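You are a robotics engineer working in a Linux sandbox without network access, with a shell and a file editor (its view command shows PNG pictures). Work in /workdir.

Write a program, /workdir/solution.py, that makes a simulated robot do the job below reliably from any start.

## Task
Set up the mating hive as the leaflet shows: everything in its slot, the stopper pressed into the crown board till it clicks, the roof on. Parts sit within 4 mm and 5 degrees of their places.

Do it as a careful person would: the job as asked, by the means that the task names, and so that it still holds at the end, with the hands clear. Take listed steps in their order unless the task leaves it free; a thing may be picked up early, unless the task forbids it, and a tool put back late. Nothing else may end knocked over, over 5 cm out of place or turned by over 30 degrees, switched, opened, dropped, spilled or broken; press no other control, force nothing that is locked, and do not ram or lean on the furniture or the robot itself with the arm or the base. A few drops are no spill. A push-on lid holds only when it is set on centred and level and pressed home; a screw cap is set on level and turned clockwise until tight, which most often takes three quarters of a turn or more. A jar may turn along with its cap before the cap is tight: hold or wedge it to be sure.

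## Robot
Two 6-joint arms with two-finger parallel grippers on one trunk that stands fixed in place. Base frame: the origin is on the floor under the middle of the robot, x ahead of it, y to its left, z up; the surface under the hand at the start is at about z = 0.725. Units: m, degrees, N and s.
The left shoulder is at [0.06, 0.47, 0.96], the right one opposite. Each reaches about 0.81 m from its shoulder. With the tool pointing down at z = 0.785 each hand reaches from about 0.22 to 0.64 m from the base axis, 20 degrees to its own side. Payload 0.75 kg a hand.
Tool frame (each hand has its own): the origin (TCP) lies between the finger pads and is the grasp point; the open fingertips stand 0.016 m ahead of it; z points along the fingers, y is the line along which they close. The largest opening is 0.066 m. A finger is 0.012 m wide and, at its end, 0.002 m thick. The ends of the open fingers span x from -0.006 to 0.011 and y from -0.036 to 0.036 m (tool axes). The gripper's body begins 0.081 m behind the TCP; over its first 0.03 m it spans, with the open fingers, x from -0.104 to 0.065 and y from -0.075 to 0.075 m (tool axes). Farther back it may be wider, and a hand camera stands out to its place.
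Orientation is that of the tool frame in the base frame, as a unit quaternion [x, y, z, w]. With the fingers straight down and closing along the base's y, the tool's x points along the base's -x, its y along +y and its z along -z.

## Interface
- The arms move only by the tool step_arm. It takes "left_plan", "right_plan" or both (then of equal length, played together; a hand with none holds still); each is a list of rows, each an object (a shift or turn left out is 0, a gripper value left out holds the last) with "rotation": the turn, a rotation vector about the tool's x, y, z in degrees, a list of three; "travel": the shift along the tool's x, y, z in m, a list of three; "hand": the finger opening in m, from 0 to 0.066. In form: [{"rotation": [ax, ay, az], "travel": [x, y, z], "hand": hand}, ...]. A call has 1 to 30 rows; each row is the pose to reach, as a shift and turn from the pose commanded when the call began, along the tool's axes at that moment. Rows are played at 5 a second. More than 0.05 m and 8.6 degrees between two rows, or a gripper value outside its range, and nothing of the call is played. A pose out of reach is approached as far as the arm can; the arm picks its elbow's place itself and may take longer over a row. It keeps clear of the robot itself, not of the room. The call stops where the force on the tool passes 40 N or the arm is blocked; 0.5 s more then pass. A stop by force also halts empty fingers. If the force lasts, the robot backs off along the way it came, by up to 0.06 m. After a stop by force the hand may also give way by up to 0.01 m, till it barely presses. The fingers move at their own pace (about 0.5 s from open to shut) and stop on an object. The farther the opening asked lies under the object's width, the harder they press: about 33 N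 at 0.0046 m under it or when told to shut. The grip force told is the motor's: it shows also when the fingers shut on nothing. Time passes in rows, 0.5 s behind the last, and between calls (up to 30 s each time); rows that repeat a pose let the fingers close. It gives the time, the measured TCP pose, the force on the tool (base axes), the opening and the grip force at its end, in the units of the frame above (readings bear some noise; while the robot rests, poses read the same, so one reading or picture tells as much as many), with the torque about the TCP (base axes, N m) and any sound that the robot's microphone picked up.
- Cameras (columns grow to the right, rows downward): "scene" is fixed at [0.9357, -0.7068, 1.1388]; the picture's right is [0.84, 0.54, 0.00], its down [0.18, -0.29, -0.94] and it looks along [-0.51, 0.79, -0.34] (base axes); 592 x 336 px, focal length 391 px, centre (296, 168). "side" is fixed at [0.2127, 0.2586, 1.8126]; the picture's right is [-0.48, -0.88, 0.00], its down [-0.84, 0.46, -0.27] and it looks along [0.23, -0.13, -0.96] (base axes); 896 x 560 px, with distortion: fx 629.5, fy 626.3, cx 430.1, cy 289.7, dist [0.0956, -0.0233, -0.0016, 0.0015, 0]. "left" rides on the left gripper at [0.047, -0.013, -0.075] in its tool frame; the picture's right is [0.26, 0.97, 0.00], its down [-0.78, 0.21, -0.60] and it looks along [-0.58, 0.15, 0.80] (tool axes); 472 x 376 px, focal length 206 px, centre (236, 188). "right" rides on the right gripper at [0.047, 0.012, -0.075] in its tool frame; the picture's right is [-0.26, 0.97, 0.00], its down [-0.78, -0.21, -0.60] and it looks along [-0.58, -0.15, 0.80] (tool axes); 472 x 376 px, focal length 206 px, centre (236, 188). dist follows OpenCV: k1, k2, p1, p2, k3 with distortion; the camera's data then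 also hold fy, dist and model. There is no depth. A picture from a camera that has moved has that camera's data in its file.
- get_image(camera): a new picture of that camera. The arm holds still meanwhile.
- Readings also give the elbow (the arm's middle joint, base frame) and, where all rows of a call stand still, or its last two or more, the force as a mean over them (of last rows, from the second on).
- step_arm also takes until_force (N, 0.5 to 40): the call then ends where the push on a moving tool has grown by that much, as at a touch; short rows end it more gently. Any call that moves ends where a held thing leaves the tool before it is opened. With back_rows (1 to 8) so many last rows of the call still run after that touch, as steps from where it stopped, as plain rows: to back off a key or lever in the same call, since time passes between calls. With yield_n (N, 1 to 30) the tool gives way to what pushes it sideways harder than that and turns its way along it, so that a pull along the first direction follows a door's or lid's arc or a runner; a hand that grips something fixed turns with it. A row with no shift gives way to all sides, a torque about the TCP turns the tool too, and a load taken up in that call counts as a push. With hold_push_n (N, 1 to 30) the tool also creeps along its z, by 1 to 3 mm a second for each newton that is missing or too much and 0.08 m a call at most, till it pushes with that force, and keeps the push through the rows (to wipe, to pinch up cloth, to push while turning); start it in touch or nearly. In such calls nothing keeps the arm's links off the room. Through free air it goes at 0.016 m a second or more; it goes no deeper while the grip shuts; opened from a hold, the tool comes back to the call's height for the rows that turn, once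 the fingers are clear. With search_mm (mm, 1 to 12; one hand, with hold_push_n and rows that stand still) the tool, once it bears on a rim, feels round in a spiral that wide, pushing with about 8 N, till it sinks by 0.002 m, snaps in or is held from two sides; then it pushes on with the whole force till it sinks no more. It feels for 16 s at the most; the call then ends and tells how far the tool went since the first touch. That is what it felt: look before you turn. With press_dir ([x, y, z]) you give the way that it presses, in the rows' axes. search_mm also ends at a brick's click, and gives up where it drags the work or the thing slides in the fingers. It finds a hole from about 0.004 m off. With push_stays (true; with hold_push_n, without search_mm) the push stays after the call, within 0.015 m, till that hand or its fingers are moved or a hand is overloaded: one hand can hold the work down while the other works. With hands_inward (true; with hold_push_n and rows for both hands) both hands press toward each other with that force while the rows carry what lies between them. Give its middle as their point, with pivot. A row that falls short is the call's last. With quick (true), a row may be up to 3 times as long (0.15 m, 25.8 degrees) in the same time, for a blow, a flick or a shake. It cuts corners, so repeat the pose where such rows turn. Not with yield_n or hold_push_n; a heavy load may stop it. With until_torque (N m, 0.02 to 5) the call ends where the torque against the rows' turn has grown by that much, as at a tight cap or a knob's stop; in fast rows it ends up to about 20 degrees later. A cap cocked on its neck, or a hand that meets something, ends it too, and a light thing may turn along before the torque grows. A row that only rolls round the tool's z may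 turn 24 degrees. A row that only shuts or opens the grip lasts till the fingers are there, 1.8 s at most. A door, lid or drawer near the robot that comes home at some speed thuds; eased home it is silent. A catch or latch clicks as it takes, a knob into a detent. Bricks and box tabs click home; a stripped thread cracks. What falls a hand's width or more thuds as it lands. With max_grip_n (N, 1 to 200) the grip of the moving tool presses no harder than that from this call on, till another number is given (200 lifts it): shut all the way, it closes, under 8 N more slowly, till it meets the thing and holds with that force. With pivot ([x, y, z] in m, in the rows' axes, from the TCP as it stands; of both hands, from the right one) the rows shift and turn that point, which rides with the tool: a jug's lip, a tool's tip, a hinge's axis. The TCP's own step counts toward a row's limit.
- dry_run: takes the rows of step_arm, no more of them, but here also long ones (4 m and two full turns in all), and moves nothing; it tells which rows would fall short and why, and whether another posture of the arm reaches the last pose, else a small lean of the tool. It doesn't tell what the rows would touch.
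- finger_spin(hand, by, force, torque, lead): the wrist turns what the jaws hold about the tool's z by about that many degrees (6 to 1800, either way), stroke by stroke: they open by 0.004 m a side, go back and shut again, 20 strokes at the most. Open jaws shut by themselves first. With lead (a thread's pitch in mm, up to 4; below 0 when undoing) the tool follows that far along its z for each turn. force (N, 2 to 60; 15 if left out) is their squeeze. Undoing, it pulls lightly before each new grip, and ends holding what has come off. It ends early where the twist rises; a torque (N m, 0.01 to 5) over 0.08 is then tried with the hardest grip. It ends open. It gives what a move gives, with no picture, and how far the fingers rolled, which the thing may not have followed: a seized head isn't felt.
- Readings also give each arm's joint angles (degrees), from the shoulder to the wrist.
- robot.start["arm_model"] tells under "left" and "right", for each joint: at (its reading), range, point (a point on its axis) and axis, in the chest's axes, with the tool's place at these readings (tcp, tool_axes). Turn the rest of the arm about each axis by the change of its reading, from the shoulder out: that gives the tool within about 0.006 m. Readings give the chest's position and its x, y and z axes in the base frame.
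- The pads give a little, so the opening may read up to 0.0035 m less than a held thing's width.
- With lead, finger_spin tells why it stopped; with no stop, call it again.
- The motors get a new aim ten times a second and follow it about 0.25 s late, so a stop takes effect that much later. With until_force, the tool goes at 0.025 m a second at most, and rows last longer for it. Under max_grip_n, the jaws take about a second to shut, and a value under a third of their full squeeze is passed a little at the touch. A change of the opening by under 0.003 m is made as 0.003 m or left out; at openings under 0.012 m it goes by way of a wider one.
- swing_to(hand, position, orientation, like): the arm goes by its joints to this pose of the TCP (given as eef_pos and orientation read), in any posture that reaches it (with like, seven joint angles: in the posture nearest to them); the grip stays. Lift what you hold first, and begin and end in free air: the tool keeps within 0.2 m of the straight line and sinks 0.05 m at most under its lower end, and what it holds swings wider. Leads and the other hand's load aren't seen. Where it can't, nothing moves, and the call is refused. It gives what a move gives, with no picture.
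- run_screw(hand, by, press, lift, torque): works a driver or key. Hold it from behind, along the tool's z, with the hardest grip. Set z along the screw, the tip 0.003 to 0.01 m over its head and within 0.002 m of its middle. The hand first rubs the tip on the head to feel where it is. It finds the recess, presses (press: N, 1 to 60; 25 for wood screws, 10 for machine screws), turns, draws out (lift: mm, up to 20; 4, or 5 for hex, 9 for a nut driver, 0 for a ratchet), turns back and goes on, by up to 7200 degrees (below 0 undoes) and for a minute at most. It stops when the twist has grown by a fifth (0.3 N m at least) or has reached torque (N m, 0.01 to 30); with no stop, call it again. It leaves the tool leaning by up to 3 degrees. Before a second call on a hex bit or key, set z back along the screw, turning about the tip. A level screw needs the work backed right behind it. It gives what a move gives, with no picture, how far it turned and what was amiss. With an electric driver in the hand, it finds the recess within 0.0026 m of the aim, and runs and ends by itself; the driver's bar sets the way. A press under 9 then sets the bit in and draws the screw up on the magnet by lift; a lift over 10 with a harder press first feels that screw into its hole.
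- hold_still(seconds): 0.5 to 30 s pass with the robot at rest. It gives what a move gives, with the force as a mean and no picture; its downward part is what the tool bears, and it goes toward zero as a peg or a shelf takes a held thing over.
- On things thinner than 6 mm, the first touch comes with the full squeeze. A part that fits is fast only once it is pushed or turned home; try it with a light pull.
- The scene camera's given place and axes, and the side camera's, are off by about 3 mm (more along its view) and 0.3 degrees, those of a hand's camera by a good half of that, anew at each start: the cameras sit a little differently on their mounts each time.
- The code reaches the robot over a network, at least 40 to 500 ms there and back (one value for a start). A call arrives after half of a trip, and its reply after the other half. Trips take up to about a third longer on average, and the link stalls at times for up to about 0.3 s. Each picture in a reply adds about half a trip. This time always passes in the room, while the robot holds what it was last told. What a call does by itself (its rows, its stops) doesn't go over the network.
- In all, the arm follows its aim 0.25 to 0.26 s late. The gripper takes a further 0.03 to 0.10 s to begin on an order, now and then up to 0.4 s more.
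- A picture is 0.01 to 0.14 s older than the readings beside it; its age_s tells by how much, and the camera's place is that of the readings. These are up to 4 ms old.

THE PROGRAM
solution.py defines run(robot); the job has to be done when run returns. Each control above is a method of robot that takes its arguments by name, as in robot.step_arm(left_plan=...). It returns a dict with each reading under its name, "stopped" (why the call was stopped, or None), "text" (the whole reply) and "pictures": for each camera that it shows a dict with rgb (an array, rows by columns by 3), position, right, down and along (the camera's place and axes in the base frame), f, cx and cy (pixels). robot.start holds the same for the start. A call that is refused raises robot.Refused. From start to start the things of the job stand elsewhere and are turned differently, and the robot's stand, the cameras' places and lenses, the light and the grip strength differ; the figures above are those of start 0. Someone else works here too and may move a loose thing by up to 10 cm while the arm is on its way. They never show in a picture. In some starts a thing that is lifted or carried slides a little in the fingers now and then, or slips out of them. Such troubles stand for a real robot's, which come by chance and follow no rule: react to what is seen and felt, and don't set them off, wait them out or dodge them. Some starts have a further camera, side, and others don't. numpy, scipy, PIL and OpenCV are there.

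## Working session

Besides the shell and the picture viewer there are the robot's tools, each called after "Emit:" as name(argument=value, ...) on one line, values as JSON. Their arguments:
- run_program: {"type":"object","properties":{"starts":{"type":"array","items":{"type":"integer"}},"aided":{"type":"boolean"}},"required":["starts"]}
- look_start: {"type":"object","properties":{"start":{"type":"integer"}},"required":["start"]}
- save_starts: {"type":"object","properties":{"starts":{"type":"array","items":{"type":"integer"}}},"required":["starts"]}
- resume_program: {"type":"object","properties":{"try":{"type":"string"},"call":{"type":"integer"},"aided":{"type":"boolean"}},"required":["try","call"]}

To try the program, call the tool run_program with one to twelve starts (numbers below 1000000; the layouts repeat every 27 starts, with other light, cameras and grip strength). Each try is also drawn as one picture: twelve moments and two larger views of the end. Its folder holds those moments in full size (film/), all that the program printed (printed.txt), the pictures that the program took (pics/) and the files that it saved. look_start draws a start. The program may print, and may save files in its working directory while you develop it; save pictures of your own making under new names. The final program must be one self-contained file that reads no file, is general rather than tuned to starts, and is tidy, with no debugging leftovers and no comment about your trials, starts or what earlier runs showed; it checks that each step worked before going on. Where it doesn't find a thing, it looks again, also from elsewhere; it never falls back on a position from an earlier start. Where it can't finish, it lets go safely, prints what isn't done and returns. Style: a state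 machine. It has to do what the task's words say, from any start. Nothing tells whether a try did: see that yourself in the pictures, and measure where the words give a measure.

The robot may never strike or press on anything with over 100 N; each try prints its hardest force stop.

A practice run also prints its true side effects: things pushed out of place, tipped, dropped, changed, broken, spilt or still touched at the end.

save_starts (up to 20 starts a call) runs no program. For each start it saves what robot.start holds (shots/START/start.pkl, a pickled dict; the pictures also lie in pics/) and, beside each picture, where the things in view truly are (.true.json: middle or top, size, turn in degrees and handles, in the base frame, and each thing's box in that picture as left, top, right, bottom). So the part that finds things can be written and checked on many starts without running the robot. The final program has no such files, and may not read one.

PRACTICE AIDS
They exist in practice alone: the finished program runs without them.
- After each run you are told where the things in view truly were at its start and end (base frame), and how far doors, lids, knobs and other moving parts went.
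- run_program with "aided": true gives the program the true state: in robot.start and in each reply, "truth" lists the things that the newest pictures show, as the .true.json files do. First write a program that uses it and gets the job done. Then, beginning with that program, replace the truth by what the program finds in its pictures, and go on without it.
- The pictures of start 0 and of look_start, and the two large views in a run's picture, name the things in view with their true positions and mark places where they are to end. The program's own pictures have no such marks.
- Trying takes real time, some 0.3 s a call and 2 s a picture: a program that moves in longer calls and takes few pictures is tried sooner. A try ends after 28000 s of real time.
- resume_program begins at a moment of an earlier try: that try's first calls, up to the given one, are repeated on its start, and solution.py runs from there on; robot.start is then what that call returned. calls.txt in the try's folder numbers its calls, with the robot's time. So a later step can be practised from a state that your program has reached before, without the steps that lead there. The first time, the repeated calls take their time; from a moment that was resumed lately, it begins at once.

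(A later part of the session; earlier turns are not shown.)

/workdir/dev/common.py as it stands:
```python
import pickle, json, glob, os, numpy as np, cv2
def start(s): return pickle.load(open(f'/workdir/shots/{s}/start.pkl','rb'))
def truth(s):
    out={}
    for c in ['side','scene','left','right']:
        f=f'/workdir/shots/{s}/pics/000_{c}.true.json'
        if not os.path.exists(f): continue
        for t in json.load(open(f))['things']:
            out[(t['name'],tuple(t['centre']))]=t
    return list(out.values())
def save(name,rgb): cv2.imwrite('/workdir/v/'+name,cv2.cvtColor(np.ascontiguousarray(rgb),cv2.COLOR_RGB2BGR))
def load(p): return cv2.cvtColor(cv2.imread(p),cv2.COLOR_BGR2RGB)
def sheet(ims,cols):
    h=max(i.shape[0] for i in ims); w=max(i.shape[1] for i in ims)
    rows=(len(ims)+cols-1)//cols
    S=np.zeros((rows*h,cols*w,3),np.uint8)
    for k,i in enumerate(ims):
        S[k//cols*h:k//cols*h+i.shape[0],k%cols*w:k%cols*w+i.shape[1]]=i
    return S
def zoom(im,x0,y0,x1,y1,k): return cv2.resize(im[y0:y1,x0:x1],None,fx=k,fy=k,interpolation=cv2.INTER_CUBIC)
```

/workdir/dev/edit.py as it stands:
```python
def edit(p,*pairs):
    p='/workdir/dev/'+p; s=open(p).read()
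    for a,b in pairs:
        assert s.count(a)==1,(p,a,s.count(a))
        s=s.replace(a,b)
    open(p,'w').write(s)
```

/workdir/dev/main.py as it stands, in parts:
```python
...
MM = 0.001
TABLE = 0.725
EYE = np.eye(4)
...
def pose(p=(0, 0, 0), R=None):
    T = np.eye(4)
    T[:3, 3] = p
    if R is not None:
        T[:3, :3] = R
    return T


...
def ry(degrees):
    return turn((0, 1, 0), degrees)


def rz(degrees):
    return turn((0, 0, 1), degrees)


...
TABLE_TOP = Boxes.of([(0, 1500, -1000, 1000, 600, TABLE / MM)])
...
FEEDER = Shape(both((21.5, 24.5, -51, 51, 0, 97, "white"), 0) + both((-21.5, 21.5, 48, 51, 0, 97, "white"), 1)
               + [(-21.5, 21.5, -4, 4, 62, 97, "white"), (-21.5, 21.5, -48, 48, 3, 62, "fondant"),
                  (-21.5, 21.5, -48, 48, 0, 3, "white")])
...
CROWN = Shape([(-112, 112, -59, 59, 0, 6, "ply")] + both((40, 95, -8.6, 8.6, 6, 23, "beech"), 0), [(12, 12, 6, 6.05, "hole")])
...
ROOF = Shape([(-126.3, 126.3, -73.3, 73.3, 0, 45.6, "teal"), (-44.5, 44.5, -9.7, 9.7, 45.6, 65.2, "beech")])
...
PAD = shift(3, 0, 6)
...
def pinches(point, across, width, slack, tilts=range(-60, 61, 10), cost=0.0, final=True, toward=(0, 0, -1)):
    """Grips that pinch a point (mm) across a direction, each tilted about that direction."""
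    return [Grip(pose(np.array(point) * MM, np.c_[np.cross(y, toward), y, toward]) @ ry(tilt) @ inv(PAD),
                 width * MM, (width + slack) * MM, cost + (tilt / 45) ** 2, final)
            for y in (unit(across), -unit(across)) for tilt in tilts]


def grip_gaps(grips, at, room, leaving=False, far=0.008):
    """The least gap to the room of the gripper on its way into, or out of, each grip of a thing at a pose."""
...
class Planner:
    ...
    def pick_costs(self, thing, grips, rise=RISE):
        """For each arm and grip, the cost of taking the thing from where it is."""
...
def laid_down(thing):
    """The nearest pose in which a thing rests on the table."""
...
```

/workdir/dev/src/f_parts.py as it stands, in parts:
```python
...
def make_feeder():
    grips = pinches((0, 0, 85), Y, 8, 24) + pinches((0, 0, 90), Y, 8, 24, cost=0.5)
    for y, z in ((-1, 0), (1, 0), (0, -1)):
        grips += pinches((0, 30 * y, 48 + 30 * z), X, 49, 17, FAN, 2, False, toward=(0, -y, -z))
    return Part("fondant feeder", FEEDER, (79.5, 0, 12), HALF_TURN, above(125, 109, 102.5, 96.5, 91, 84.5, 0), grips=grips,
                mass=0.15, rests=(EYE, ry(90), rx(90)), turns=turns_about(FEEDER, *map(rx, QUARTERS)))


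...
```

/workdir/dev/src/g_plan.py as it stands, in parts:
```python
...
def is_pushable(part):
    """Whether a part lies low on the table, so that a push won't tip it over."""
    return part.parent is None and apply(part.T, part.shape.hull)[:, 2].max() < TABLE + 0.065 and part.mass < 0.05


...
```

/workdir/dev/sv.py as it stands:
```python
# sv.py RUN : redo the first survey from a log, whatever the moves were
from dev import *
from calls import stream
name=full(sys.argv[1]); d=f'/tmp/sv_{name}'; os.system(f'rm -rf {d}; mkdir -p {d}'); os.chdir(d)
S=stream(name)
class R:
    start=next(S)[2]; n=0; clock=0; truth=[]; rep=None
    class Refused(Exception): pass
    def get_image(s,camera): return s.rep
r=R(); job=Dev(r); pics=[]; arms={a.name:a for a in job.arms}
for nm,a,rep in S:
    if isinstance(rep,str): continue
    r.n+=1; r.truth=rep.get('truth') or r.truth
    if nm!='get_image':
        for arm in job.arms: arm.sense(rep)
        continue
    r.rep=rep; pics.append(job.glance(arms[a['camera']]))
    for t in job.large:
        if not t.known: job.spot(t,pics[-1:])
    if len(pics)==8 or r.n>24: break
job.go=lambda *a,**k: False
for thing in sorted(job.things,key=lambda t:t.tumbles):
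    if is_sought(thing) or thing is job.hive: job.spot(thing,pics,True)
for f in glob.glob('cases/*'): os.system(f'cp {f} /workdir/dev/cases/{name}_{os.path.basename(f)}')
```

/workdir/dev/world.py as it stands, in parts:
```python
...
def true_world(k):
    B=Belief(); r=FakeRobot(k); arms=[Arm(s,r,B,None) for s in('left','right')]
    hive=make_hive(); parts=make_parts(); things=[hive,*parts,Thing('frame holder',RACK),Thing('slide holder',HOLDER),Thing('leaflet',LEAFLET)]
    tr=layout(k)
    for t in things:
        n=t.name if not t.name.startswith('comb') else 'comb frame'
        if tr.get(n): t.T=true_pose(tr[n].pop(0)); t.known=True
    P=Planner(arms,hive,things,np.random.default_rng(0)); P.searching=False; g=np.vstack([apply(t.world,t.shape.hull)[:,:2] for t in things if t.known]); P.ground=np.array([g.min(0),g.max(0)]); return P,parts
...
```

```bash
cd /workdir/dev; cat dev.py drop.py st.sh dt.sh stub.sh lg.sh; sed -n 150,256p src/a_geometry.py
```

```text
"""Development harness: logs, overlays, replay."""
import os
os.environ.setdefault('OMP_NUM_THREADS','1'); os.environ.setdefault('OPENBLAS_NUM_THREADS','1')
import sys, time, pickle, traceback, glob, re
sys.path.insert(0,'/workdir/dev')
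import main
from main import *
from world import true_pose, NAMES
np.set_printoptions(precision=2,suppress=True,linewidth=200)
class Logged:
    def __init__(s,r):
        s.t0=time.time(); s.r=r; s.start=r.start; s.Refused=r.Refused; s.n=0; s.clock=0; s.truth={}; s.f=open('log.pkl','wb'); s.put('start',{},r.start)
    def put(s,name,a,rep):
        pickle.dump((name,a,rep),s.f); s.f.flush()
        if isinstance(rep,dict):
            s.clock=rep.get('clock',s.clock)
            if rep.get('truth'): s.truth=rep['truth']
    def __getattr__(s,name):
        def f(**a):
            try: rep=getattr(s.r,name)(**a)
            except s.Refused as e: s.put(name,a,str(e)); raise
            s.n+=1; s.put(name,a,rep)
            if time.time()-s.t0>3000: raise TimeoutError('dev limit')
            if name!='get_image':
                extra=[l for l in rep['text'].split('\n') if l.strip() and not l.startswith(('clock','left_','right_','chest','left joints allow','right joints allow','stops so far'))]
                if extra: print('   [%d] %s'%(s.n,' | '.join(extra)[:400]))
            return rep
        return f
def read_log(run):
    f=open(f'/workdir/runs/{run}/log.pkl','rb'); out=[]
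    while True:
        try: out.append(pickle.load(f))
        except EOFError: return out
def read_first(run): return pickle.load(open(f'/workdir/runs/{run}/log.pkl','rb'))[2]
class Replay:
    class Refused(Exception): pass
    def __init__(s,run): s.L=read_log(run); s.start=s.L[0][2]; s.i=0; s.n=0; s.clock=0; s.truth={}
    def __getattr__(s,name):
        def f(**a):
            s.i+=1
            if s.i>=len(s.L): raise SystemExit('end of log')
            n,b,rep=s.L[s.i]
            if n!=name or set(a)!=set(b) and name!='get_image' or a.get('camera')!=b.get('camera'): raise SystemExit(f'diverged at {s.i}: {name} {list(a)} vs {n} {list(b)}')
            if isinstance(rep,str): raise s.Refused(rep)
            s.n+=1; s.clock=rep.get('clock',s.clock)
            if rep.get('truth'): s.truth=rep['truth']
            return rep
        return f
def overlay(job,pictures,things,tag,k=2):
    ims=[]; dots=[]
    for p in pictures[:4]:
        im=cv2.resize(p.rgb,None,fx=k,fy=k,interpolation=cv2.INTER_CUBIC)
        for t in things:
            o=Outline(p,t,list(dict.fromkeys(job.known()+[t])),900)
            if not len(o.points): continue
            score,at=o.profile(3.5,0.5); v=(score*np.exp(-0.5*at**2)).max(1)
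            for u,x in zip((p.project(apply(t.world,o.points))+.5)*k-.5,v): im[int(round(u[1])),int(round(u[0]))]=(0,255,0) if x>.45 else (0,0,255) if x>.15 else (255,0,255)
        ims.append(im)
    os.makedirs('ov',exist_ok=True); cv2.imwrite(f'ov/{job.robot.n:04d}_{tag}.jpg',np.hstack(ims)[...,::-1],[1,92,cv2.IMWRITE_JPEG_SAMPLING_FACTOR,cv2.IMWRITE_JPEG_SAMPLING_FACTOR_444])
def short(t): return t.name.replace('comb frame ','fr').split()[-1][:6]
def vs_truth(job,things):
    out=[]
    for t in things:
        c=[u for u in job.robot.truth or () if t.name.startswith(u['name'])]
        if c and t.name!='leaflet':
            u=min(c,key=lambda u:np.linalg.norm(u['centre']-t.centre())); T=t.world
            out.append('%s%s y%+.0f t%.0f/%.0f'%(short(t),((t.centre()-u['centre'])*1000).round(0),(math.degrees(math.atan2(T[1,0],T[0,0]))-u['yaw']+90)%180-90,math.degrees(math.acos(min(1,T[2,2]))),u['tilt']))
    return ' '.join(out)
class Dev(Job):
    def say(s,*a): print('%4d %5.0fs'%(s.robot.n,s.robot.clock),*a,flush=True)
    depth=0
    def match(s,pictures,things):
        if not s.depth: s.snap(pictures,things)
        t0=time.process_time(); s.depth+=1; lost=super().match(pictures,things); s.depth-=1
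        if s.depth: return lost
        f=s.fit; txt=' '.join('%s %.2f/%.0f'%(short(t),f.share[t],f.due[t]) for t in f.things if f.due[t]>1)
        held=[t for t in things if t in s.parts and (isinstance(t.parent,Arm) or t.parent is s.hive) and s.hive in things and t is s.part]
        for t in held:
            g=min(t.goals,key=lambda g:angle_between(g,inv(s.hive.world)@t.world)); e=step_between(g,inv(s.hive.world)@t.world)
            txt+=' | off %s %s'%((g[:3,:3]@e[:3]*1000).round(1),np.degrees(g[:3,:3]@e[3:]).round(1))
        s.say('match',''.join(p.camera.arm.name[0] for p in pictures),txt,'LOST '+str([t.name for t in lost]) if lost else '','%.1fs'%(time.process_time()-t0),vs_truth(s,things[:2]))
        overlay(s,pictures,things,'m'); return lost
    def case(s,thing,pictures):
        os.makedirs('cases',exist_ok=True)
        P=[(dict(rgb=p.rgb,f=p.f[0],cx=p.centre[0]+.5,cy=p.centre[1]+.5),s.arms.index(p.camera.arm),p.camera.read,p.hidden,p.truth) for p in pictures]
        pickle.dump((s.data(),s.things.index(thing),P),open('cases/%04d_%s.pkl'%(s.robot.n,short(thing)),'wb'))
    def spot(s,thing,pictures,*more,**kw):
        if thing.tumbles and len(pictures)>1: s.case(thing,pictures)
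        t0=time.process_time(); ok=super().spot(thing,pictures,*more,**kw)
        if ok or len(pictures)>1: s.say('spot',thing.name,len(pictures),ok,'%.2f/%.0f'%(s.fit.share[thing],s.fit.due[thing]) if ok else '',thing.centre().round(3),'%.1fs'%(time.process_time()-t0),vs_truth(s,[thing]) if ok else '')
        if ok: overlay(s,list({p:0 for p,t in s.fit.pairs}),s.family(thing),'s'+short(thing))
        return ok
    def lower(s,arm,T,points,*a):
        ok=super().lower(arm,T,points,*a)
        s.say('   lower',ok,((arm.T-T)[:3,3]*1000).round(1),'miss %.1f'%(arm.miss(T,points)*1000),'F',arm.force); return ok
    def take(s,arm,thing,grip):
        T=thing.world@grip.T
        s.say('take',arm.name,thing.name,'tilt %.0f'%math.degrees(math.acos(np.clip(-T[2,2],-1,1))),'q',joints_for(arm.shoulder,T).round(0),'w %.1f'%(grip.width*1000)); super().take(arm,thing,grip); s.say('   width %.1f'%(arm.width*1000))
    def choose(s):
        if not getattr(s,'told',0): s.told=1; s.say('ALL',vs_truth(s,s.known()),[a.error for a in s.arms])
        s.dump(); return super().choose()
    def photo(s,arm):
        p=super().photo(arm); p.n=s.robot.n; p.truth=s.robot.truth; return p
    def snap(s,pictures,things):
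        with open('snaps.pkl','ab') as f: pickle.dump(dict(s.data(),n=s.robot.n,pics=[p.n for p in pictures],things=[s.things.index(t) for t in things],part=s.part and s.things.index(s.part)),f)
    def dump(s): os.makedirs('st',exist_ok=True); pickle.dump(s.data(),open(f'st/{s.robot.n:04d}.pkl','wb'))
    def data(s):
        idx=lambda n:None if n is None else s.belief.nodes.index(n)
        d={'nodes':[(idx(n.parent),n.state(),{k:getattr(n,k) for k in ('known','seen','tumbles','placed','bias','way','aim','aim_is_exact','opening','read','width') if hasattr(n,k)}) for n in s.belief.nodes],'cov':s.belief.cov,'stations':s.stations,'ground':s.planner.ground}
        return d
    def load(s,path):
        d=pickle.load(open(path,'rb')) if isinstance(path,str) else path; N=s.belief.nodes
        for n,(p,st,more) in zip(N,d['nodes']):
            n.parent=None if p is None else N[p]; n.__dict__.update(more); n.nudge(st,np.zeros(6))
        s.belief.cov=d['cov']; s.stations=d['stations']; g=d.get('ground'); s.planner.ground=FIELD if g is None or np.array_equal(g,FIELD) else np.array([g.min(0),g.max(0)]); s.planner.searching=False
        for t in s.things: t.seen=t.seen or t.known
class Surveyor(Dev):
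    def survey(s):
        s.look_round(SURVEY); s.say('ALL',vs_truth(s,s.known()),[a.error for a in s.arms]); s.dump()
def survey(robot):
    out=sys.stdout; sys.stdout=open('log.txt','w'); Surveyor(Logged(robot)).run(); sys.stdout.close(); sys.stdout=out
def run(robot,resume=None):
    out=sys.stdout; sys.stdout=open('log.txt','w',buffering=1)
    try: run_(robot,resume)
    finally: sys.stdout.close(); sys.stdout=out
    L=open('log.txt').read().split('\n'); c=Counter(re.sub(r'[0-9.]{3,}','',l)[:70] for l in L if l.startswith(('Trouble','Not done','The hive is','Traceback')))
    print('; '.join('%s x%d'%kv for kv in c.items()),'|',L[-2][:160])
def run_(robot,resume=None):
    t0=time.time()
    if resume:
        class R:
            start=dict(robot.start,**{k:v for k,v in read_first(resume[0]).items() if k not in('truth',)})
            def __getattr__(s,n): return getattr(robot,n)
        r=Logged(R()); job=Dev(r); job.load(f'/workdir/runs/{resume[0]}/st/{resume[1]:04d}.pkl'); r.n=resume[1]
    else: r=Logged(robot); job=Dev(r)
    try: job.run()
    except Exception: traceback.print_exc(file=sys.stdout)
    job.say('END placed',[short(p) for p in job.parts if p.placed],'real %.0fs'%(time.time()-t0))
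def full(run): return os.path.basename(glob.glob(f'/workdir/runs/{run}*')[0])
def resumed(run):
    m=re.search(r"\('(\w+)',(\d+)\)",open(f'/workdir/runs/{run}/solution.py').read()); return m and (m[1],int(m[2]))
if __name__=='__main__':
    os.system('rm -rf /tmp/rp'); os.makedirs('/tmp/rp'); os.chdir('/tmp/rp'); name=full(sys.argv[1]); r=Replay(name); job=Dev(r); R=resumed(name)
    if R: job.load(f'/workdir/runs/{R[0]}/st/{R[1]:04d}.pkl'); r.n=R[1]
    job.run()
"""Practice: lets the held part fall at a chosen place, then lets the job recover it."""
import dev
from dev import *
def make(where,tilt=35,axis=(0,1,0),spin=0,times=1):
    class X(Dev):
        drops=0; first=None
        def choose(s):
            if s.first and s.first.placed: return None
            return super().choose()
        def seat(s):
            arm,part=s.arm,s.part; s.first=s.first or part
            if s.drops>=times: return super().seat()
            s.drops+=1; W=part.world
            at=where(s) if callable(where) else np.array(where)
            Rs=[rz(a)@pose(R=W[:3,:3])@turn(axis,k*tilt) for a in ([spin] if spin else range(0,360,20)) for k in(1,-1)]
            for R in Rs: R[:3,3]=at-apply(R,part.shape.middle)
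            for R in sorted(Rs,key=lambda R:-leeway(arm.shoulder,R@inv(part.T))):
                if s.go(arm,R@inv(part.T),must=False): break
            arm.grip(WIDE); s.photo(arm); arm.glide(shift(z=40)@arm.T); arm.grip(0); part.T=inv(arm.T)@R
            s.say('DROPPED',[(u['centre'],u['yaw'],u['tilt']) for u in s.robot.truth if part.name.startswith(u['name']) and np.linalg.norm(u['centre']-at)<.2])
            raise Trouble('dropped')
    dev.Dev=X
def storm(seed,names,places=(0,.5,1,1),stop=False):
    """Drops each named part once, somewhere on its way."""
    rng=np.random.default_rng(seed); B=dev.Dev
    class X(B):
        done=set(); origin={}
        def pick(s):
            s.origin.setdefault(s.part,s.part.centre()); return super().pick()
        def choose(s):
            if stop and all(p.placed for p in s.parts if short(p) in names): return None
            return super().choose()
        def seat(s):
            arm,part=s.arm,s.part
            if part in s.done or short(part) not in names: return super().seat()
            s.done.add(part); G=s.site(part)@part.stops[0]@s.goal; room=s.planner.room(part)
            for _ in range(40):
                f=rng.choice(places); at=s.origin[part]*(1-f)+f*apply(G,part.shape.middle)+rng.normal(size=3)*.025
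                R=turn(rng.normal(size=3),rng.uniform(10,40))@pose(R=(G if f>.7 else part.world)[:3,:3]); at[2]=TABLE; R[:3,3]=at-apply(R,part.shape.middle)
                while (part.shape.solid.moved(R)+gripper(WIDE).moved(R@inv(part.T))).gaps(EYE,room)[0]<.035 and R[2,3]<1.2: R[2,3]+=.005
                R[2,3]+=rng.uniform(0,.03)
                if leeway(arm.shoulder,R@inv(part.T))>5 and s.go(arm,R@inv(part.T),must=False): break
            arm.grip(WIDE); s.photo(arm); arm.glide(arm.T@shift(z=-40)); arm.grip(0); part.T=inv(arm.T)@R; s.photo(arm)
            s.say('DROPPED',part.name,f,at,[(u['centre'],u['yaw'],u['tilt']) for u in s.robot.truth if part.name.startswith(u['name']) and all(np.linalg.norm(u['centre']-t.centre())>.017 for t in s.parts if t.shape is part.shape and t is not part)])
            raise Trouble('dropped')
    dev.Dev=X
#!/bin/bash
# st.sh 'storm args' [RUN CALL]
if [ -n "$2" ]; then R="('$(basename /workdir/runs/$2*)',$3)"; else R=None; fi
echo "import sys; sys.path.insert(0,'/workdir/dev')
import dev, drop
drop.storm($1)
def run(robot): dev.run(robot,$R)" > /workdir/solution.py
#!/bin/bash
# dt.sh RUN CALL 'make args'
echo "import sys; sys.path.insert(0,'/workdir/dev')
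import dev, drop
from dev import *
drop.make($3)
def run(robot): dev.run(robot,('$1',$2))" > /workdir/solution.py
#!/bin/bash
# stub.sh [run call]
if [ -n "$1" ]; then R="('$(basename /workdir/runs/$1*)',$2)"; else R=None; fi
echo "import sys; sys.path.insert(0,'/workdir/dev')
import dev
def run(robot): dev.run(robot,$R)" > /workdir/solution.py
#!/bin/bash
# lg.sh RUN [width] : short log
r=$(ls -d /workdir/runs/$1* | head -1)
grep -v "lower True\|   width\| match " $r/log.txt | cut -c1-${2:-150}; grep -c LOST $r/log.txt
        enter, leave = np.minimum(one, two).max(2), np.maximum(one, two).min(2)
        return ((enter < leave) & (leave > 0) & (enter < 0.98)).any(0)


def separation(T, a, b):
    """Separating axis gaps between boxes a at the origin and boxes b at the poses T."""
    R, t = T[:, :3, :3], T[:, :3, 3]
    A = np.abs(R)
    best = np.maximum((np.abs(t) - a - (A * b[:, None]).sum(2)).max(1),
                      (np.abs((R * t[:, :, None]).sum(1)) - b - (A * a[:, :, None]).sum(1)).max(1))
    for i in range(3):
        j, k = (i + 1) % 3, (i + 2) % 3
        apart = np.abs(t[:, k, None] * R[:, j] - t[:, j, None] * R[:, k])
        reach = (a[:, j, None] * A[:, k] + a[:, k, None] * A[:, j]
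                 + np.roll(b, -1, 1) * np.roll(A[:, i], -2, 1) + np.roll(b, -2, 1) * np.roll(A[:, i], -1, 1))
        length = np.sqrt(np.maximum(1 - R[:, i] ** 2, 1e-9))
        best = np.maximum(best, np.where(length > 0.05, (apart - reach) / length, -1).max(1))
    return best


# ------------------------------------------------------------------ the robot's build

UPPER_ARM = np.array([0.06, 0, 0.3])
FOREARM, WRIST_TO_TOOL = 0.3, 0.1997
JOINT_AXES = np.eye(3)[[2, 1, 1, 2, 1, 2]]
JOINT_OFFSETS = np.array([(0, 0, 0), (0, 0, 0), UPPER_ARM, (0, 0, FOREARM), (0, 0, 0), (0, 0, 0)])
JOINT_LOW = np.array([-120, -85, 20, -125, 8, -174])
JOINT_HIGH = np.array([120, 71.5, 160, 125, 125, 174])
LEEWAY_SCALE = np.array([1, 3, 1, 1, 1.5, 1.5])
DOWN = ry(180)

# Cross sections of a finger in mm: tool z, x from and to, inner and outer face.
FINGER = np.array([(16, -1, 8, 0, 2.5), (-5, -8, 13, 0.5, 9), (-30, -19, 20, 2, 17),
                   (-45, -25, 26, 3, 26), (-55, -25, 26, 3.5, 27), (-81, -22, 18, 4, 26)])
PALM = Boxes.of([(-29, 29, -77, 77, -112, -74), (0, 66, -29, 29, -112, -69),
                 (-105, 0, -33, 33, -150, -77), (-45, 45, -40, 40, -200, -112)])
FOREARM_BOX = Boxes.of([(-40, 40, -45, 45, -40, 320)])
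UPPER_ARM_BOX = Boxes.of([(-40, 80, -55, 55, 0, 330)])
TRUNK = Boxes.of([(-150, 176, -650, 650, 700, 842), (-30, 150, -560, -380, 842, 890), (-30, 150, 380, 560, 842, 890)])
TABLE_TOP = Boxes.of([(0, 1500, -1000, 1000, 600, TABLE / MM)])


def links(shoulder, q):
    """The frames of the six joints and of the tool, for one set of joint angles (degrees) or many."""
    q = np.radians(q)
    frames, T = [], pose(shoulder)
    for k, (offset, axis) in enumerate(zip(JOINT_OFFSETS, JOINT_AXES)):
        a, b = (0, 1) if axis[2] else (2, 0)
        joint = np.zeros((*q.shape[:-1], 4, 4)) + pose(offset)
        joint[..., a, a] = joint[..., b, b] = np.cos(q[..., k])
        joint[..., b, a], joint[..., a, b] = np.sin(q[..., k]), -np.sin(q[..., k])
        T = T @ joint
        frames.append(T)
    return np.stack(frames + [T @ pose((0, 0, WRIST_TO_TOOL))], -3)


def jacobian(shoulder, q):
    """The step of the tool for a radian at each joint."""
    frames = inv(links(shoulder, q)[-1]) @ links(shoulder, q)[:-1]
    axes = (frames[:, :3, :3] @ JOINT_AXES[:, :, None])[:, :, 0]
    return np.c_[np.cross(frames[:, :3, 3], axes), axes].T


def joints_for(shoulder, T):
    """Joint angles with the elbow up and the wrist bent down, for one tool pose or many."""
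    R = T[..., :3, :3]
    w = T[..., :3, 3] - R[..., 2] * WRIST_TO_TOOL - shoulder
    upper, far = np.linalg.norm(UPPER_ARM), np.linalg.norm(w, axis=-1)
    lean = np.arctan2(np.hypot(w[..., 0], w[..., 1]), w[..., 2])
    waist = np.arctan2(w[..., 1], w[..., 0])
    split = (upper ** 2 - FOREARM ** 2) / far
    lift = lean - np.arccos(np.clip((far + split) / (2 * upper), -1, 1)) - math.atan2(UPPER_ARM[0], UPPER_ARM[2])
    pitch = lean + np.arccos(np.clip((far - split) / (2 * FOREARM), -1, 1))
    c, s, cp, sp = (f(a)[..., None] for a in (waist, pitch) for f in (np.cos, np.sin))
    ahead, y = c * R[..., 0, :] + s * R[..., 1, :], c * R[..., 1, :] - s * R[..., 0, :]
    x, z = cp * ahead - sp * R[..., 2, :], sp * ahead + cp * R[..., 2, :]
    return np.degrees(np.stack([waist, lift, pitch - lift, np.arctan2(y[..., 2], x[..., 2]),
                                np.arccos(np.clip(z[..., 2], -1, 1)), np.arctan2(z[..., 1], -z[..., 0])], -1))


def leeway(shoulder, T):
    """Roughly the degrees left to the nearest joint limit; below zero where the pose is out of reach."""
    q = joints_for(shoulder, T)
    far = np.linalg.norm(T[..., :3, 3] - T[..., :3, 2] * WRIST_TO_TOOL - shoulder, axis=-1)
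    beyond = np.maximum(far - np.linalg.norm(UPPER_ARM) - FOREARM, 0) / MM
    return (np.minimum(q - JOINT_LOW, JOINT_HIGH - q) * LEEWAY_SCALE).min(-1) - beyond


def finger_section(z):
    return [np.interp(-z, -FINGER[:, 0], FINGER[:, k]) for k in range(1, 5)]


def gripper(opening):
    """The boxes of a gripper in its tool frame."""
    cuts, spans = (16, 12, 7, 1, -6, -17, -32, -81), []
    for ahead, behind in zip(cuts, cuts[1:]):
        x0, x1, _, outer = finger_section(max(behind + 1, -55))
        inner = finger_section(ahead)[2]
        spans += [(x0, x1, s * (opening / 2 / MM + inner), s * (opening / 2 / MM + outer), behind, ahead) for s in (1, -1)]
    return Boxes.of(spans) + PALM


def finger_hulls(opening):
    """Convex pieces of both fingers in the tool frame, eight corners each."""
    rings = np.array([[[(x, s * (opening / 2 / MM + y), z) for x in (x0, x1) for y in (y0, y1)]
                       for z, x0, x1, y0, y1 in FINGER] for s in (1, -1)]) * MM
    return np.concatenate([rings[:, :-1], rings[:, 1:]], 2).reshape(-1, 8, 3)
```

```bash
cd /workdir/dev; cat world.py | head -60; cat s2.py; cat edit.py; cat build.sh
```

```text
import sys; sys.path.insert(0,'/workdir/dev')
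from scipy.spatial import ConvexHull
from main import *
from common import truth, start, save, sheet
import time
np.set_printoptions(precision=2,suppress=True,linewidth=200)
NAMES={'mating hive':HIVE,'fondant feeder':FEEDER,'comb frame':FRAME,'queen excluder':EXCLUDER,'crown board':CROWN,'hive roof':ROOF,'stopper':STOPPER,'slide holder':HOLDER,'frame holder':RACK,'entrance slide':SLIDE,'leaflet':LEAFLET}
def true_pose(t):
    R=rz(t['yaw'])
    if t['name']=='entrance slide':
        if abs(t['tilt']-64)<2: return pose([*t['centre'][:2],TABLE])@R@shift(0,22,0)@rx(64)
        return pose(t['centre'])@R@rx(t['tilt'])@shift(0,7.3,-28)
    if t['name']=='leaflet': return pose([*t['centre'][:2],TABLE])@R@shift(0,-96,0)@rx(-28)
    T=pose([*t['centre'][:2],t['foot_top_z'][0]])@R
    return T@shift(0,11,0) if t['name']=='mating hive' else T
class FakeRobot:
    def __init__(s,k): s.start=start(k)
def layout(k):
    tr={}
    for kk in (k+27,k):
        if kk<40:
            for t in truth(kk):
                if t['name'] in NAMES and not any(np.linalg.norm(np.subtract(t['centre'],u['centre']))<.015 for u in tr.get(t['name'],[])): tr.setdefault(t['name'],[]).append(t)
    return tr
def true_world(k):
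    B=Belief(); r=FakeRobot(k); arms=[Arm(s,r,B,None) for s in('left','right')]
    hive=make_hive(); parts=make_parts(); things=[hive,*parts,Thing('frame holder',RACK),Thing('slide holder',HOLDER),Thing('leaflet',LEAFLET)]
    tr=layout(k)
    for t in things:
        n=t.name if not t.name.startswith('comb') else 'comb frame'
        if tr.get(n): t.T=true_pose(tr[n].pop(0)); t.known=True
    P=Planner(arms,hive,things,np.random.default_rng(0)); P.searching=False; g=np.vstack([apply(t.world,t.shape.hull)[:,:2] for t in things if t.known]); P.ground=np.array([g.min(0),g.max(0)]); return P,parts
def topmap(P,extra=(),k=430):
    im=np.full((int(.75*k),int(1.3*k),3),60,np.uint8)
    def px(p): return np.stack([(.65-p[...,1])*k,(.85-p[...,0])*k],-1).astype(np.int32)
    col={'mating':(230,200,60),'entran':(255,60,60),'queen ':(60,200,90),'fondan':(240,240,240),'comb f':(250,230,180),'crown ':(200,160,110),'stoppe':(255,160,60),'hive r':(60,150,160),'frame ':(130,90,60),'slide ':(170,120,80),'leafle':(200,200,200)}
    for t in sorted([t for t in P.things if t.known],key=lambda t:t.centre()[2]):
        for c in t.boxes().corners(): cv2.fillConvexPoly(im,cv2.convexHull(px(c)),col[t.name[:6]])
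    for B in extra:
        for c in B.corners(): cv2.polylines(im,[cv2.convexHull(px(c))],True,(255,0,255),1)
    for a in P.arms: cv2.circle(im,tuple(map(int,px(a.shoulder))),int(.58*k),(100,100,255),1)
    return im
from dev import *
from world import topmap
from common import save, sheet
name=full(sys.argv[1]); r=Replay(name); job=Dev(r); job.load(f'/workdir/runs/{name}/st/{int(sys.argv[2]):04d}.pkl')
P=job.planner; p=job.slide; t0=time.time()
pl=P.plan(p); print(pl.cost,pl.arm and pl.arm.name,pl.push and pl.push[:2],time.time()-t0)
d=P.station(job.parts); print(d and d[0],time.time()-t0); ex=[]
if d: ex=[job.hive.boxes()]; job.hive.T=d[3][-1]
pl=P.plan(p); print(pl.cost,pl.arm and pl.arm.name,pl.push and pl.push[:2])
if pl.push: ex+=[gripper(0).moved(pl.push.first)]; print(joints_for(pl.arm.shoulder,pl.push.first))
save('s2.png',topmap(P,ex,600))
def edit(p,*pairs):
    p='/workdir/dev/'+p; s=open(p).read()
    for a,b in pairs:
        assert s.count(a)==1,(p,a,s.count(a))
        s=s.replace(a,b)
    open(p,'w').write(s)
#!/bin/bash
cat /workdir/dev/src/[a-z]_*.py > /workdir/dev/main.py
```

```bash
cd /workdir/dev; cat > fd.py <<'EOF'
from world import *
P,parts=true_world(7); f=parts[2]
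for t in P.things: t.known=False
def cover(grips):
    rows=[]
    for x,y in ((.3,0),(.4,0),(.5,0),(.58,0),(.3,.2),(.45,.2),(.58,.2),(.35,.4),(.5,.4)):
        s=''
        for a in range(0,360,15):
            f.T=pose((x,y,.8))@rz(a)@ry(90); f.T=laid_down(f)
            c=P.pick_costs(f,grips).min(); s+='.' if np.isinf(c) else str(min(9,int(c)))
        print(x,y,s)
g=[]
for s in(-1,1):
    for x,z in((7,92),(10,91),(4,91)):
        g+=pinches((s*x,0,z),Y,8,24,range(-64,65,4),0,False)
g=[k for k,gap in zip(g,grip_gaps(g,EYE,FEEDER.solid)) if gap>1.5*MM]
f.T=pose((.4,0,.8))@ry(90); f.T=laid_down(f)
gaps=grip_gaps(g,f.T,TABLE_TOP); own=grip_gaps(g,EYE,FEEDER.solid)
for k,gap,o in zip(g,gaps,own):
    if gap>1*MM: print((k.T@PAD)[:3,3]*1000, 'tilt %.0f'%np.degrees(np.arccos(-k.T[2,2])), (f.T@k.T)[2,0].round(2),'gap %.1f own %.1f'%(gap*1000,o*1000))
cover([k._replace(cost=0) for k in g])
EOF
python3 fd.py
```

```text
[ 7.  0. 92.] tilt 32 -0.85 gap 3.8 own 2.6
[ 4.  0. 91.] tilt 32 -0.85 gap 6.8 own 2.6
0.3 0 ...000.............000..
0.4 0 ....000...........000...
0.5 0 .....000...111...000....
0.58 0 ......10...000...01.....
0.3 0.2 .00000............10....
0.45 0.2 ....0000.......0.02.....
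0.58 0.2 ......000...100.........
0.35 0.4 ..000001.........00002..
0.5 0.4 .....00002....10002.....
```

```bash
cd /workdir/dev; sed -i 's/for x,z in((7,92),(10,91),(4,91)):/for x,z in((7,95),(10,95),(4,95),(4,92),(1,95),(7,93)):/; s/if gap>1.5\*MM\]/if gap>1.0*MM]/' fd.py; python3 fd.py
```

```text
[-7.  0. 95.] tilt 24 -0.91 gap 4.5 own 1.4
[-4.  0. 95.] tilt 24 -0.91 gap 1.5 own 2.5
[-4.  0. 95.] tilt 28 -0.88 gap 8.0 own 1.2
[-1.  0. 95.] tilt 28 -0.88 gap 5.1 own 1.3
[ 7.  0. 95.] tilt 32 -0.85 gap 3.8 own 4.4
[ 7.  0. 95.] tilt 36 -0.81 gap 7.0 own 3.4
[ 7.  0. 95.] tilt 40 -0.77 gap 6.7 own 1.2
[ 4.  0. 95.] tilt 32 -0.85 gap 6.8 own 4.7
[ 4.  0. 95.] tilt 36 -0.81 gap 8.0 own 3.6
[ 4.  0. 95.] tilt 40 -0.77 gap 8.0 own 2.4
[ 4.  0. 95.] tilt 44 -0.72 gap 8.0 own 1.1
[ 4.  0. 92.] tilt 32 -0.85 gap 6.8 own 3.1
[ 4.  0. 92.] tilt 36 -0.81 gap 8.0 own 1.9
[ 1.  0. 95.] tilt 44 0.72 gap 3.5 own 1.7
[ 1.  0. 95.] tilt 28 -0.88 gap 3.1 own 3.1
[ 1.  0. 95.] tilt 32 -0.85 gap 8.0 own 2.2
[ 1.  0. 95.] tilt 36 -0.81 gap 8.0 own 1.2
[ 7.  0. 93.] tilt 32 -0.85 gap 3.8 own 3.6
[ 7.  0. 93.] tilt 36 -0.81 gap 7.0 own 1.4
0.3 0 ..00000...........00000.
0.4 0 ....0001.........1000...
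0.5 0 .....000..00000..000....
0.58 0 ......000.10001.000.....
0.3 0.2 0000000...........00....
0.45 0.2 ...10000....0000001.....
0.58 0.2 ......000...0000........
0.35 0.4 00000000.........0000000
0.5 0.4 .....00000....00000.....
```

```bash
cd /workdir/dev; python3 - <<'EOF'
from edit import edit
edit('src/f_parts.py',("""    for y, z in ((-1, 0), (1, 0), (0, -1)):
        grips += pinches((0, 30 * y""","""    grips += [g for x in (-4, 4) for g in pinches((x, 0, 95), Y, 8, 24, (-44, -38, -32, 32, 38, 44), 2, False)]
    for y, z in ((-1, 0), (1, 0), (0, -1)):
        grips += pinches((0, 30 * y"""))
edit('src/g_plan.py',("< TABLE + 0.065 and part.mass < 0.05","< TABLE + 0.065 and part.shape not in (CROWN, ROOF)"))
EOF
./build.sh; ./stub.sh; pkill xargs; pkill -f sv.py; python3 -c "
from world import *
print(len(make_feeder().grips))"; cat /workdir/solution.py
```

```text
78
import sys; sys.path.insert(0,'/workdir/dev')
import dev
def run(robot): dev.run(robot,None)
```

Emit:
run_program(starts=[1,3,9,12], aided=true)

```text
start 1: the program ran to its end; ended at 1120 s after 620 calls; force stops 0; side effects: none; picture: runs/043_start1/film.png
truly, at the start (base frame, m): mating hive middle [0.547, -0.004, 0.784], turned 111.0 degrees; fondant feeder middle [0.35, -0.07, 0.773], turned 0.0 degrees; comb frame middle [0.557, -0.185, 0.781], turned -92.0 degrees; comb frame middle [0.556, -0.229, 0.781], turned -92.0 degrees; comb frame middle [0.554, -0.273, 0.781], turned -92.0 degrees; comb frame middle [0.553, -0.317, 0.781], turned -92.0 degrees; queen excluder middle [0.551, -0.357, 0.786], turned -92.0 degrees; entrance slide middle [0.309, -0.163, 0.73], turned 89.0 degrees; crown board middle [0.596, 0.306, 0.736], turned -83.0 degrees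; hive roof middle [0.406, 0.291, 0.758], turned -104.0 degrees; stopper middle [0.38, -0.391, 0.736], turned -84.0 degrees; slide holder middle [0.354, -0.212, 0.741], turned 1.0 degrees; frame holder middle [0.554, -0.269, 0.738], turned -92.0 degrees
truly, at the end (base frame, m): mating hive middle [0.461, 0.05, 0.784], turned 154.0 degrees; fondant feeder middle [0.385, 0.075, 0.785], turned -26.0 degrees; comb frame middle [0.47, 0.034, 0.793], turned -26.0 degrees; comb frame middle [0.438, 0.05, 0.793], turned -26.0 degrees; comb frame middle [0.501, 0.018, 0.793], turned -26.0 degrees; comb frame middle [0.532, 0.004, 0.793], turned -26.0 degrees; queen excluder middle [0.414, 0.061, 0.786], turned -26.0 degrees; entrance slide middle [0.526, 0.093, 0.765], turned 154.0 degrees; crown board middle [0.455, 0.04, 0.848], turned -26.0 degrees; hive roof middle [0.456, 0.042, 0.862], turned -26.0 degrees; stopper middle [0.455, 0.04, 0.848], turned 144.0 degrees; slide holder middle [0.354, -0.212, 0.741], turned 1.0 degrees; frame holder middle [0.554, -0.269, 0.738], turned -92.0 degrees
Trouble: not where it was: mating hive x1; The hive is set up x1 |  620  1120s END placed ['slide', 'exclud', 'feeder', 'fr1', 'fr2', 'fr3', 'fr4', 'board', 'stoppe', 'roof'] real 646s

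start 3: the program ran to its end; ended at 1034 s after 559 calls; force stops 0; side effects: none; picture: runs/043_start3/film.png
truly, at the start (base frame, m): mating hive middle [0.402, 0.096, 0.784], turned -3.0 degrees; fondant feeder middle [0.363, -0.045, 0.773], turned -100.0 degrees; comb frame middle [0.497, -0.077, 0.781], turned -76.0 degrees; comb frame middle [0.507, -0.119, 0.781], turned -76.0 degrees; comb frame middle [0.518, -0.162, 0.781], turned -76.0 degrees; comb frame middle [0.529, -0.205, 0.781], turned -76.0 degrees; queen excluder middle [0.538, -0.243, 0.786], turned -76.0 degrees; entrance slide middle [0.326, -0.215, 0.755], turned 87.0 degrees; crown board middle [0.541, 0.426, 0.736], turned -120.0 degrees; hive roof middle [0.333, 0.417, 0.758], turned -89.0 degrees; stopper middle [0.559, -0.34, 0.736], turned -19.0 degrees; slide holder middle [0.337, -0.243, 0.741], turned 11.0 degrees; frame holder middle [0.517, -0.158, 0.738], turned -76.0 degrees
truly, at the end (base frame, m): mating hive middle [0.357, 0.114, 0.784], turned -18.0 degrees; fondant feeder middle [0.436, 0.099, 0.785], turned -18.0 degrees; comb frame middle [0.347, 0.129, 0.793], turned -18.0 degrees; comb frame middle [0.381, 0.118, 0.793], turned -18.0 degrees; comb frame middle [0.313, 0.14, 0.793], turned -19.0 degrees; comb frame middle [0.281, 0.151, 0.793], turned -18.0 degrees; queen excluder middle [0.404, 0.111, 0.786], turned -18.0 degrees; entrance slide middle [0.299, 0.062, 0.765], turned -18.0 degrees; crown board middle [0.361, 0.125, 0.848], turned -18.0 degrees; hive roof middle [0.361, 0.124, 0.862], turned -18.0 degrees; stopper middle [0.361, 0.125, 0.848], turned -21.0 degrees; slide holder middle [0.337, -0.243, 0.741], turned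 11.0 degrees
Trouble: not where it was: queen excluder x1; The hive is set up x1 |  559  1034s END placed ['slide', 'exclud', 'feeder', 'fr1', 'fr2', 'fr3', 'fr4', 'board', 'stoppe', 'roof'] real 612s

start 9: the program ran to its end; ended at 1456 s after 919 calls; force stops 0; side effects: none; picture: runs/043_start9/film.png
truly, at the start (base frame, m): mating hive middle [0.47, 0.098, 0.784], turned -89.0 degrees; fondant feeder middle [0.382, -0.081, 0.773], turned 68.0 degrees; comb frame middle [0.555, -0.129, 0.781], turned -87.0 degrees; comb frame middle [0.557, -0.173, 0.781], turned -87.0 degrees; comb frame middle [0.559, -0.216, 0.781], turned -87.0 degrees; comb frame middle [0.561, -0.26, 0.781], turned -87.0 degrees; queen excluder middle [0.562, -0.3, 0.786], turned -87.0 degrees; entrance slide middle [0.35, 0.061, 0.73], turned 42.0 degrees; crown board middle [0.561, 0.456, 0.736], turned 89.0 degrees; hive roof middle [0.354, 0.393, 0.758], turned -88.0 degrees; stopper middle [0.309, -0.317, 0.736], turned -58.0 degrees
truly, at the end (base frame, m): mating hive middle [0.5, 0.087, 0.784], turned -58.0 degrees; fondant feeder middle [0.55, 0.025, 0.785], turned 122.0 degrees; comb frame middle [0.503, 0.105, 0.793], turned -58.0 degrees; comb frame middle [0.52, 0.074, 0.793], turned -58.0 degrees; comb frame middle [0.484, 0.134, 0.793], turned 122.0 degrees; comb frame middle [0.466, 0.165, 0.793], turned -58.0 degrees; queen excluder middle [0.533, 0.053, 0.786], turned -58.0 degrees; entrance slide middle [0.422, 0.086, 0.765], turned -58.0 degrees; crown board middle [0.511, 0.092, 0.848], turned -58.0 degrees; hive roof middle [0.51, 0.092, 0.862], turned -58.0 degrees; stopper middle [0.511, 0.092, 0.848], turned 82.0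 degrees; slide holder middle [0.36, -0.2, 0.741], turned 0.0 degrees; frame holder middle [0.558, -0.212, 0.738], turned -87.0 degrees
Trouble: the comb frame 2 does not go in x2; Trouble: not where it was: hive roof x1; Trouble: the left arm was stopped: stopped in row 10 (left hand): the  x1; The hive is set up x1 |  919  1456s END placed ['slide', 'exclud', 'feeder', 'fr1', 'fr2', 'fr3', 'fr4', 'board', 'stoppe', 'roof'] real 848s

start 12: the program ran to its end; ended at 1721 s after 870 calls; force stops 2, the hardest at 40 N; side effects: none; picture: runs/043_start12/film.png
truly, at the start (base frame, m): mating hive middle [0.531, 0.07, 0.784], turned 8.0 degrees; fondant feeder middle [0.385, -0.108, 0.773], turned -101.0 degrees; comb frame middle [0.537, -0.113, 0.781], turned -77.0 degrees; comb frame middle [0.547, -0.156, 0.781], turned -77.0 degrees; comb frame middle [0.557, -0.198, 0.781], turned -77.0 degrees; comb frame middle [0.566, -0.241, 0.781], turned -77.0 degrees; queen excluder middle [0.575, -0.28, 0.786], turned -77.0 degrees; entrance slide middle [0.409, -0.374, 0.73], turned -124.0 degrees; crown board middle [0.585, 0.377, 0.736], turned -93.0 degrees; hive roof middle [0.402, 0.403, 0.758], turned 85.0 degrees; stopper middle [0.412, -0.315, 0.736], turned -140.0 degrees; slide holder middle [0.41, -0.2, 0.741], turned 0.0 degrees; frame holder middle [0.556, -0.194, 0.738], turned -77.0 degrees
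truly, at the end (base frame, m): mating hive middle [0.436, 0.088, 0.784], turned -47.0 degrees; fondant feeder middle [0.496, 0.037, 0.785], turned -47.0 degrees; comb frame middle [0.434, 0.105, 0.793], turned -47.0 degrees; comb frame middle [0.458, 0.081, 0.793], turned -47.0 degrees; comb frame middle [0.41, 0.132, 0.793], turned -47.0 degrees; comb frame middle [0.386, 0.157, 0.793], turned 132.0 degrees; queen excluder middle [0.474, 0.061, 0.786], turned -48.0 degrees; entrance slide middle [0.36, 0.072, 0.765], turned -47.0 degrees; crown board middle [0.444, 0.094, 0.848], turned -47.0 degrees; hive roof middle [0.444, 0.096, 0.862], turned -47.0 degrees; stopper middle [0.444, 0.094, 0.848], turned 59.0 degrees; slide holder middle [0.41, -0.2, 0.741], turned 0.0 degrees
Trouble: the left arm was stopped: stopped in row 5 (left hand): the f x2; Trouble: the comb frame 3 does not go in x2; The hive is set up x1 |  870  1721s END placed ['slide', 'exclud', 'feeder', 'fr1', 'fr2', 'fr3', 'fr4', 'board', 'stoppe', 'roof'] real 938s
```

```bash
cd /workdir/dev; grep -n "Trouble\|Taking\|\[[0-9]*\] " /workdir/runs/043_start12/log.txt | cut -c1-220
```

```text
33:Taking the entrance slide
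57:Taking the queen excluder
74:Taking the fondant feeder
81:   [169] stopped in row 5 (left hand): the force on the tool passed its limit at 40 N (the readings are from after the stop); the commanded pose is now the measured one
82:Trouble: the left arm was stopped: stopped in row 5 (left hand): the force on the tool passed its limit at 40 N (the readings are from after the stop); the commanded pose is now the measured one
84:   [173] stopped in row 5 (left hand): the force on the tool passed its limit at 40 N (the readings are from after the stop); the commanded pose is now the measured one
85:Trouble: the left arm was stopped: stopped in row 5 (left hand): the force on the tool passed its limit at 40 N (the readings are from after the stop); the commanded pose is now the measured one
102:Taking the comb frame 1
122:Taking the comb frame 2
142:Taking the comb frame 3
175:Trouble: the comb frame 3 does not go in
206:Trouble: the comb frame 3 does not go in
224:Taking the comb frame 4
248:Taking the crown board
261:Taking the stopper
273:   [824] heard: snap
275:Taking the hive roof
```

```bash
cd /workdir/dev; grep -n "Trouble\|Taking\|\[[0-9]*\] " /workdir/runs/043_start9/log.txt | cut -c1-220
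```

```text
44:Taking the entrance slide
71:Taking the queen excluder
88:Taking the fondant feeder
109:Taking the comb frame 1
127:Taking the comb frame 2
160:Trouble: the comb frame 2 does not go in
186:Trouble: the comb frame 2 does not go in
210:Taking the comb frame 3
235:Taking the comb frame 4
259:Taking the crown board
262:Trouble: not where it was: hive roof
266:Taking the crown board
279:Taking the stopper
291:   [850] heard: snap
293:Taking the hive roof
300:   [874] heard: thud | stopped in row 10 (left hand): the held thing left the tool; the commanded pose is now the measured one
301:Trouble: the left arm was stopped: stopped in row 10 (left hand): the held thing left the tool; the commanded pose is now the measured one
305:Taking the hive roof
```

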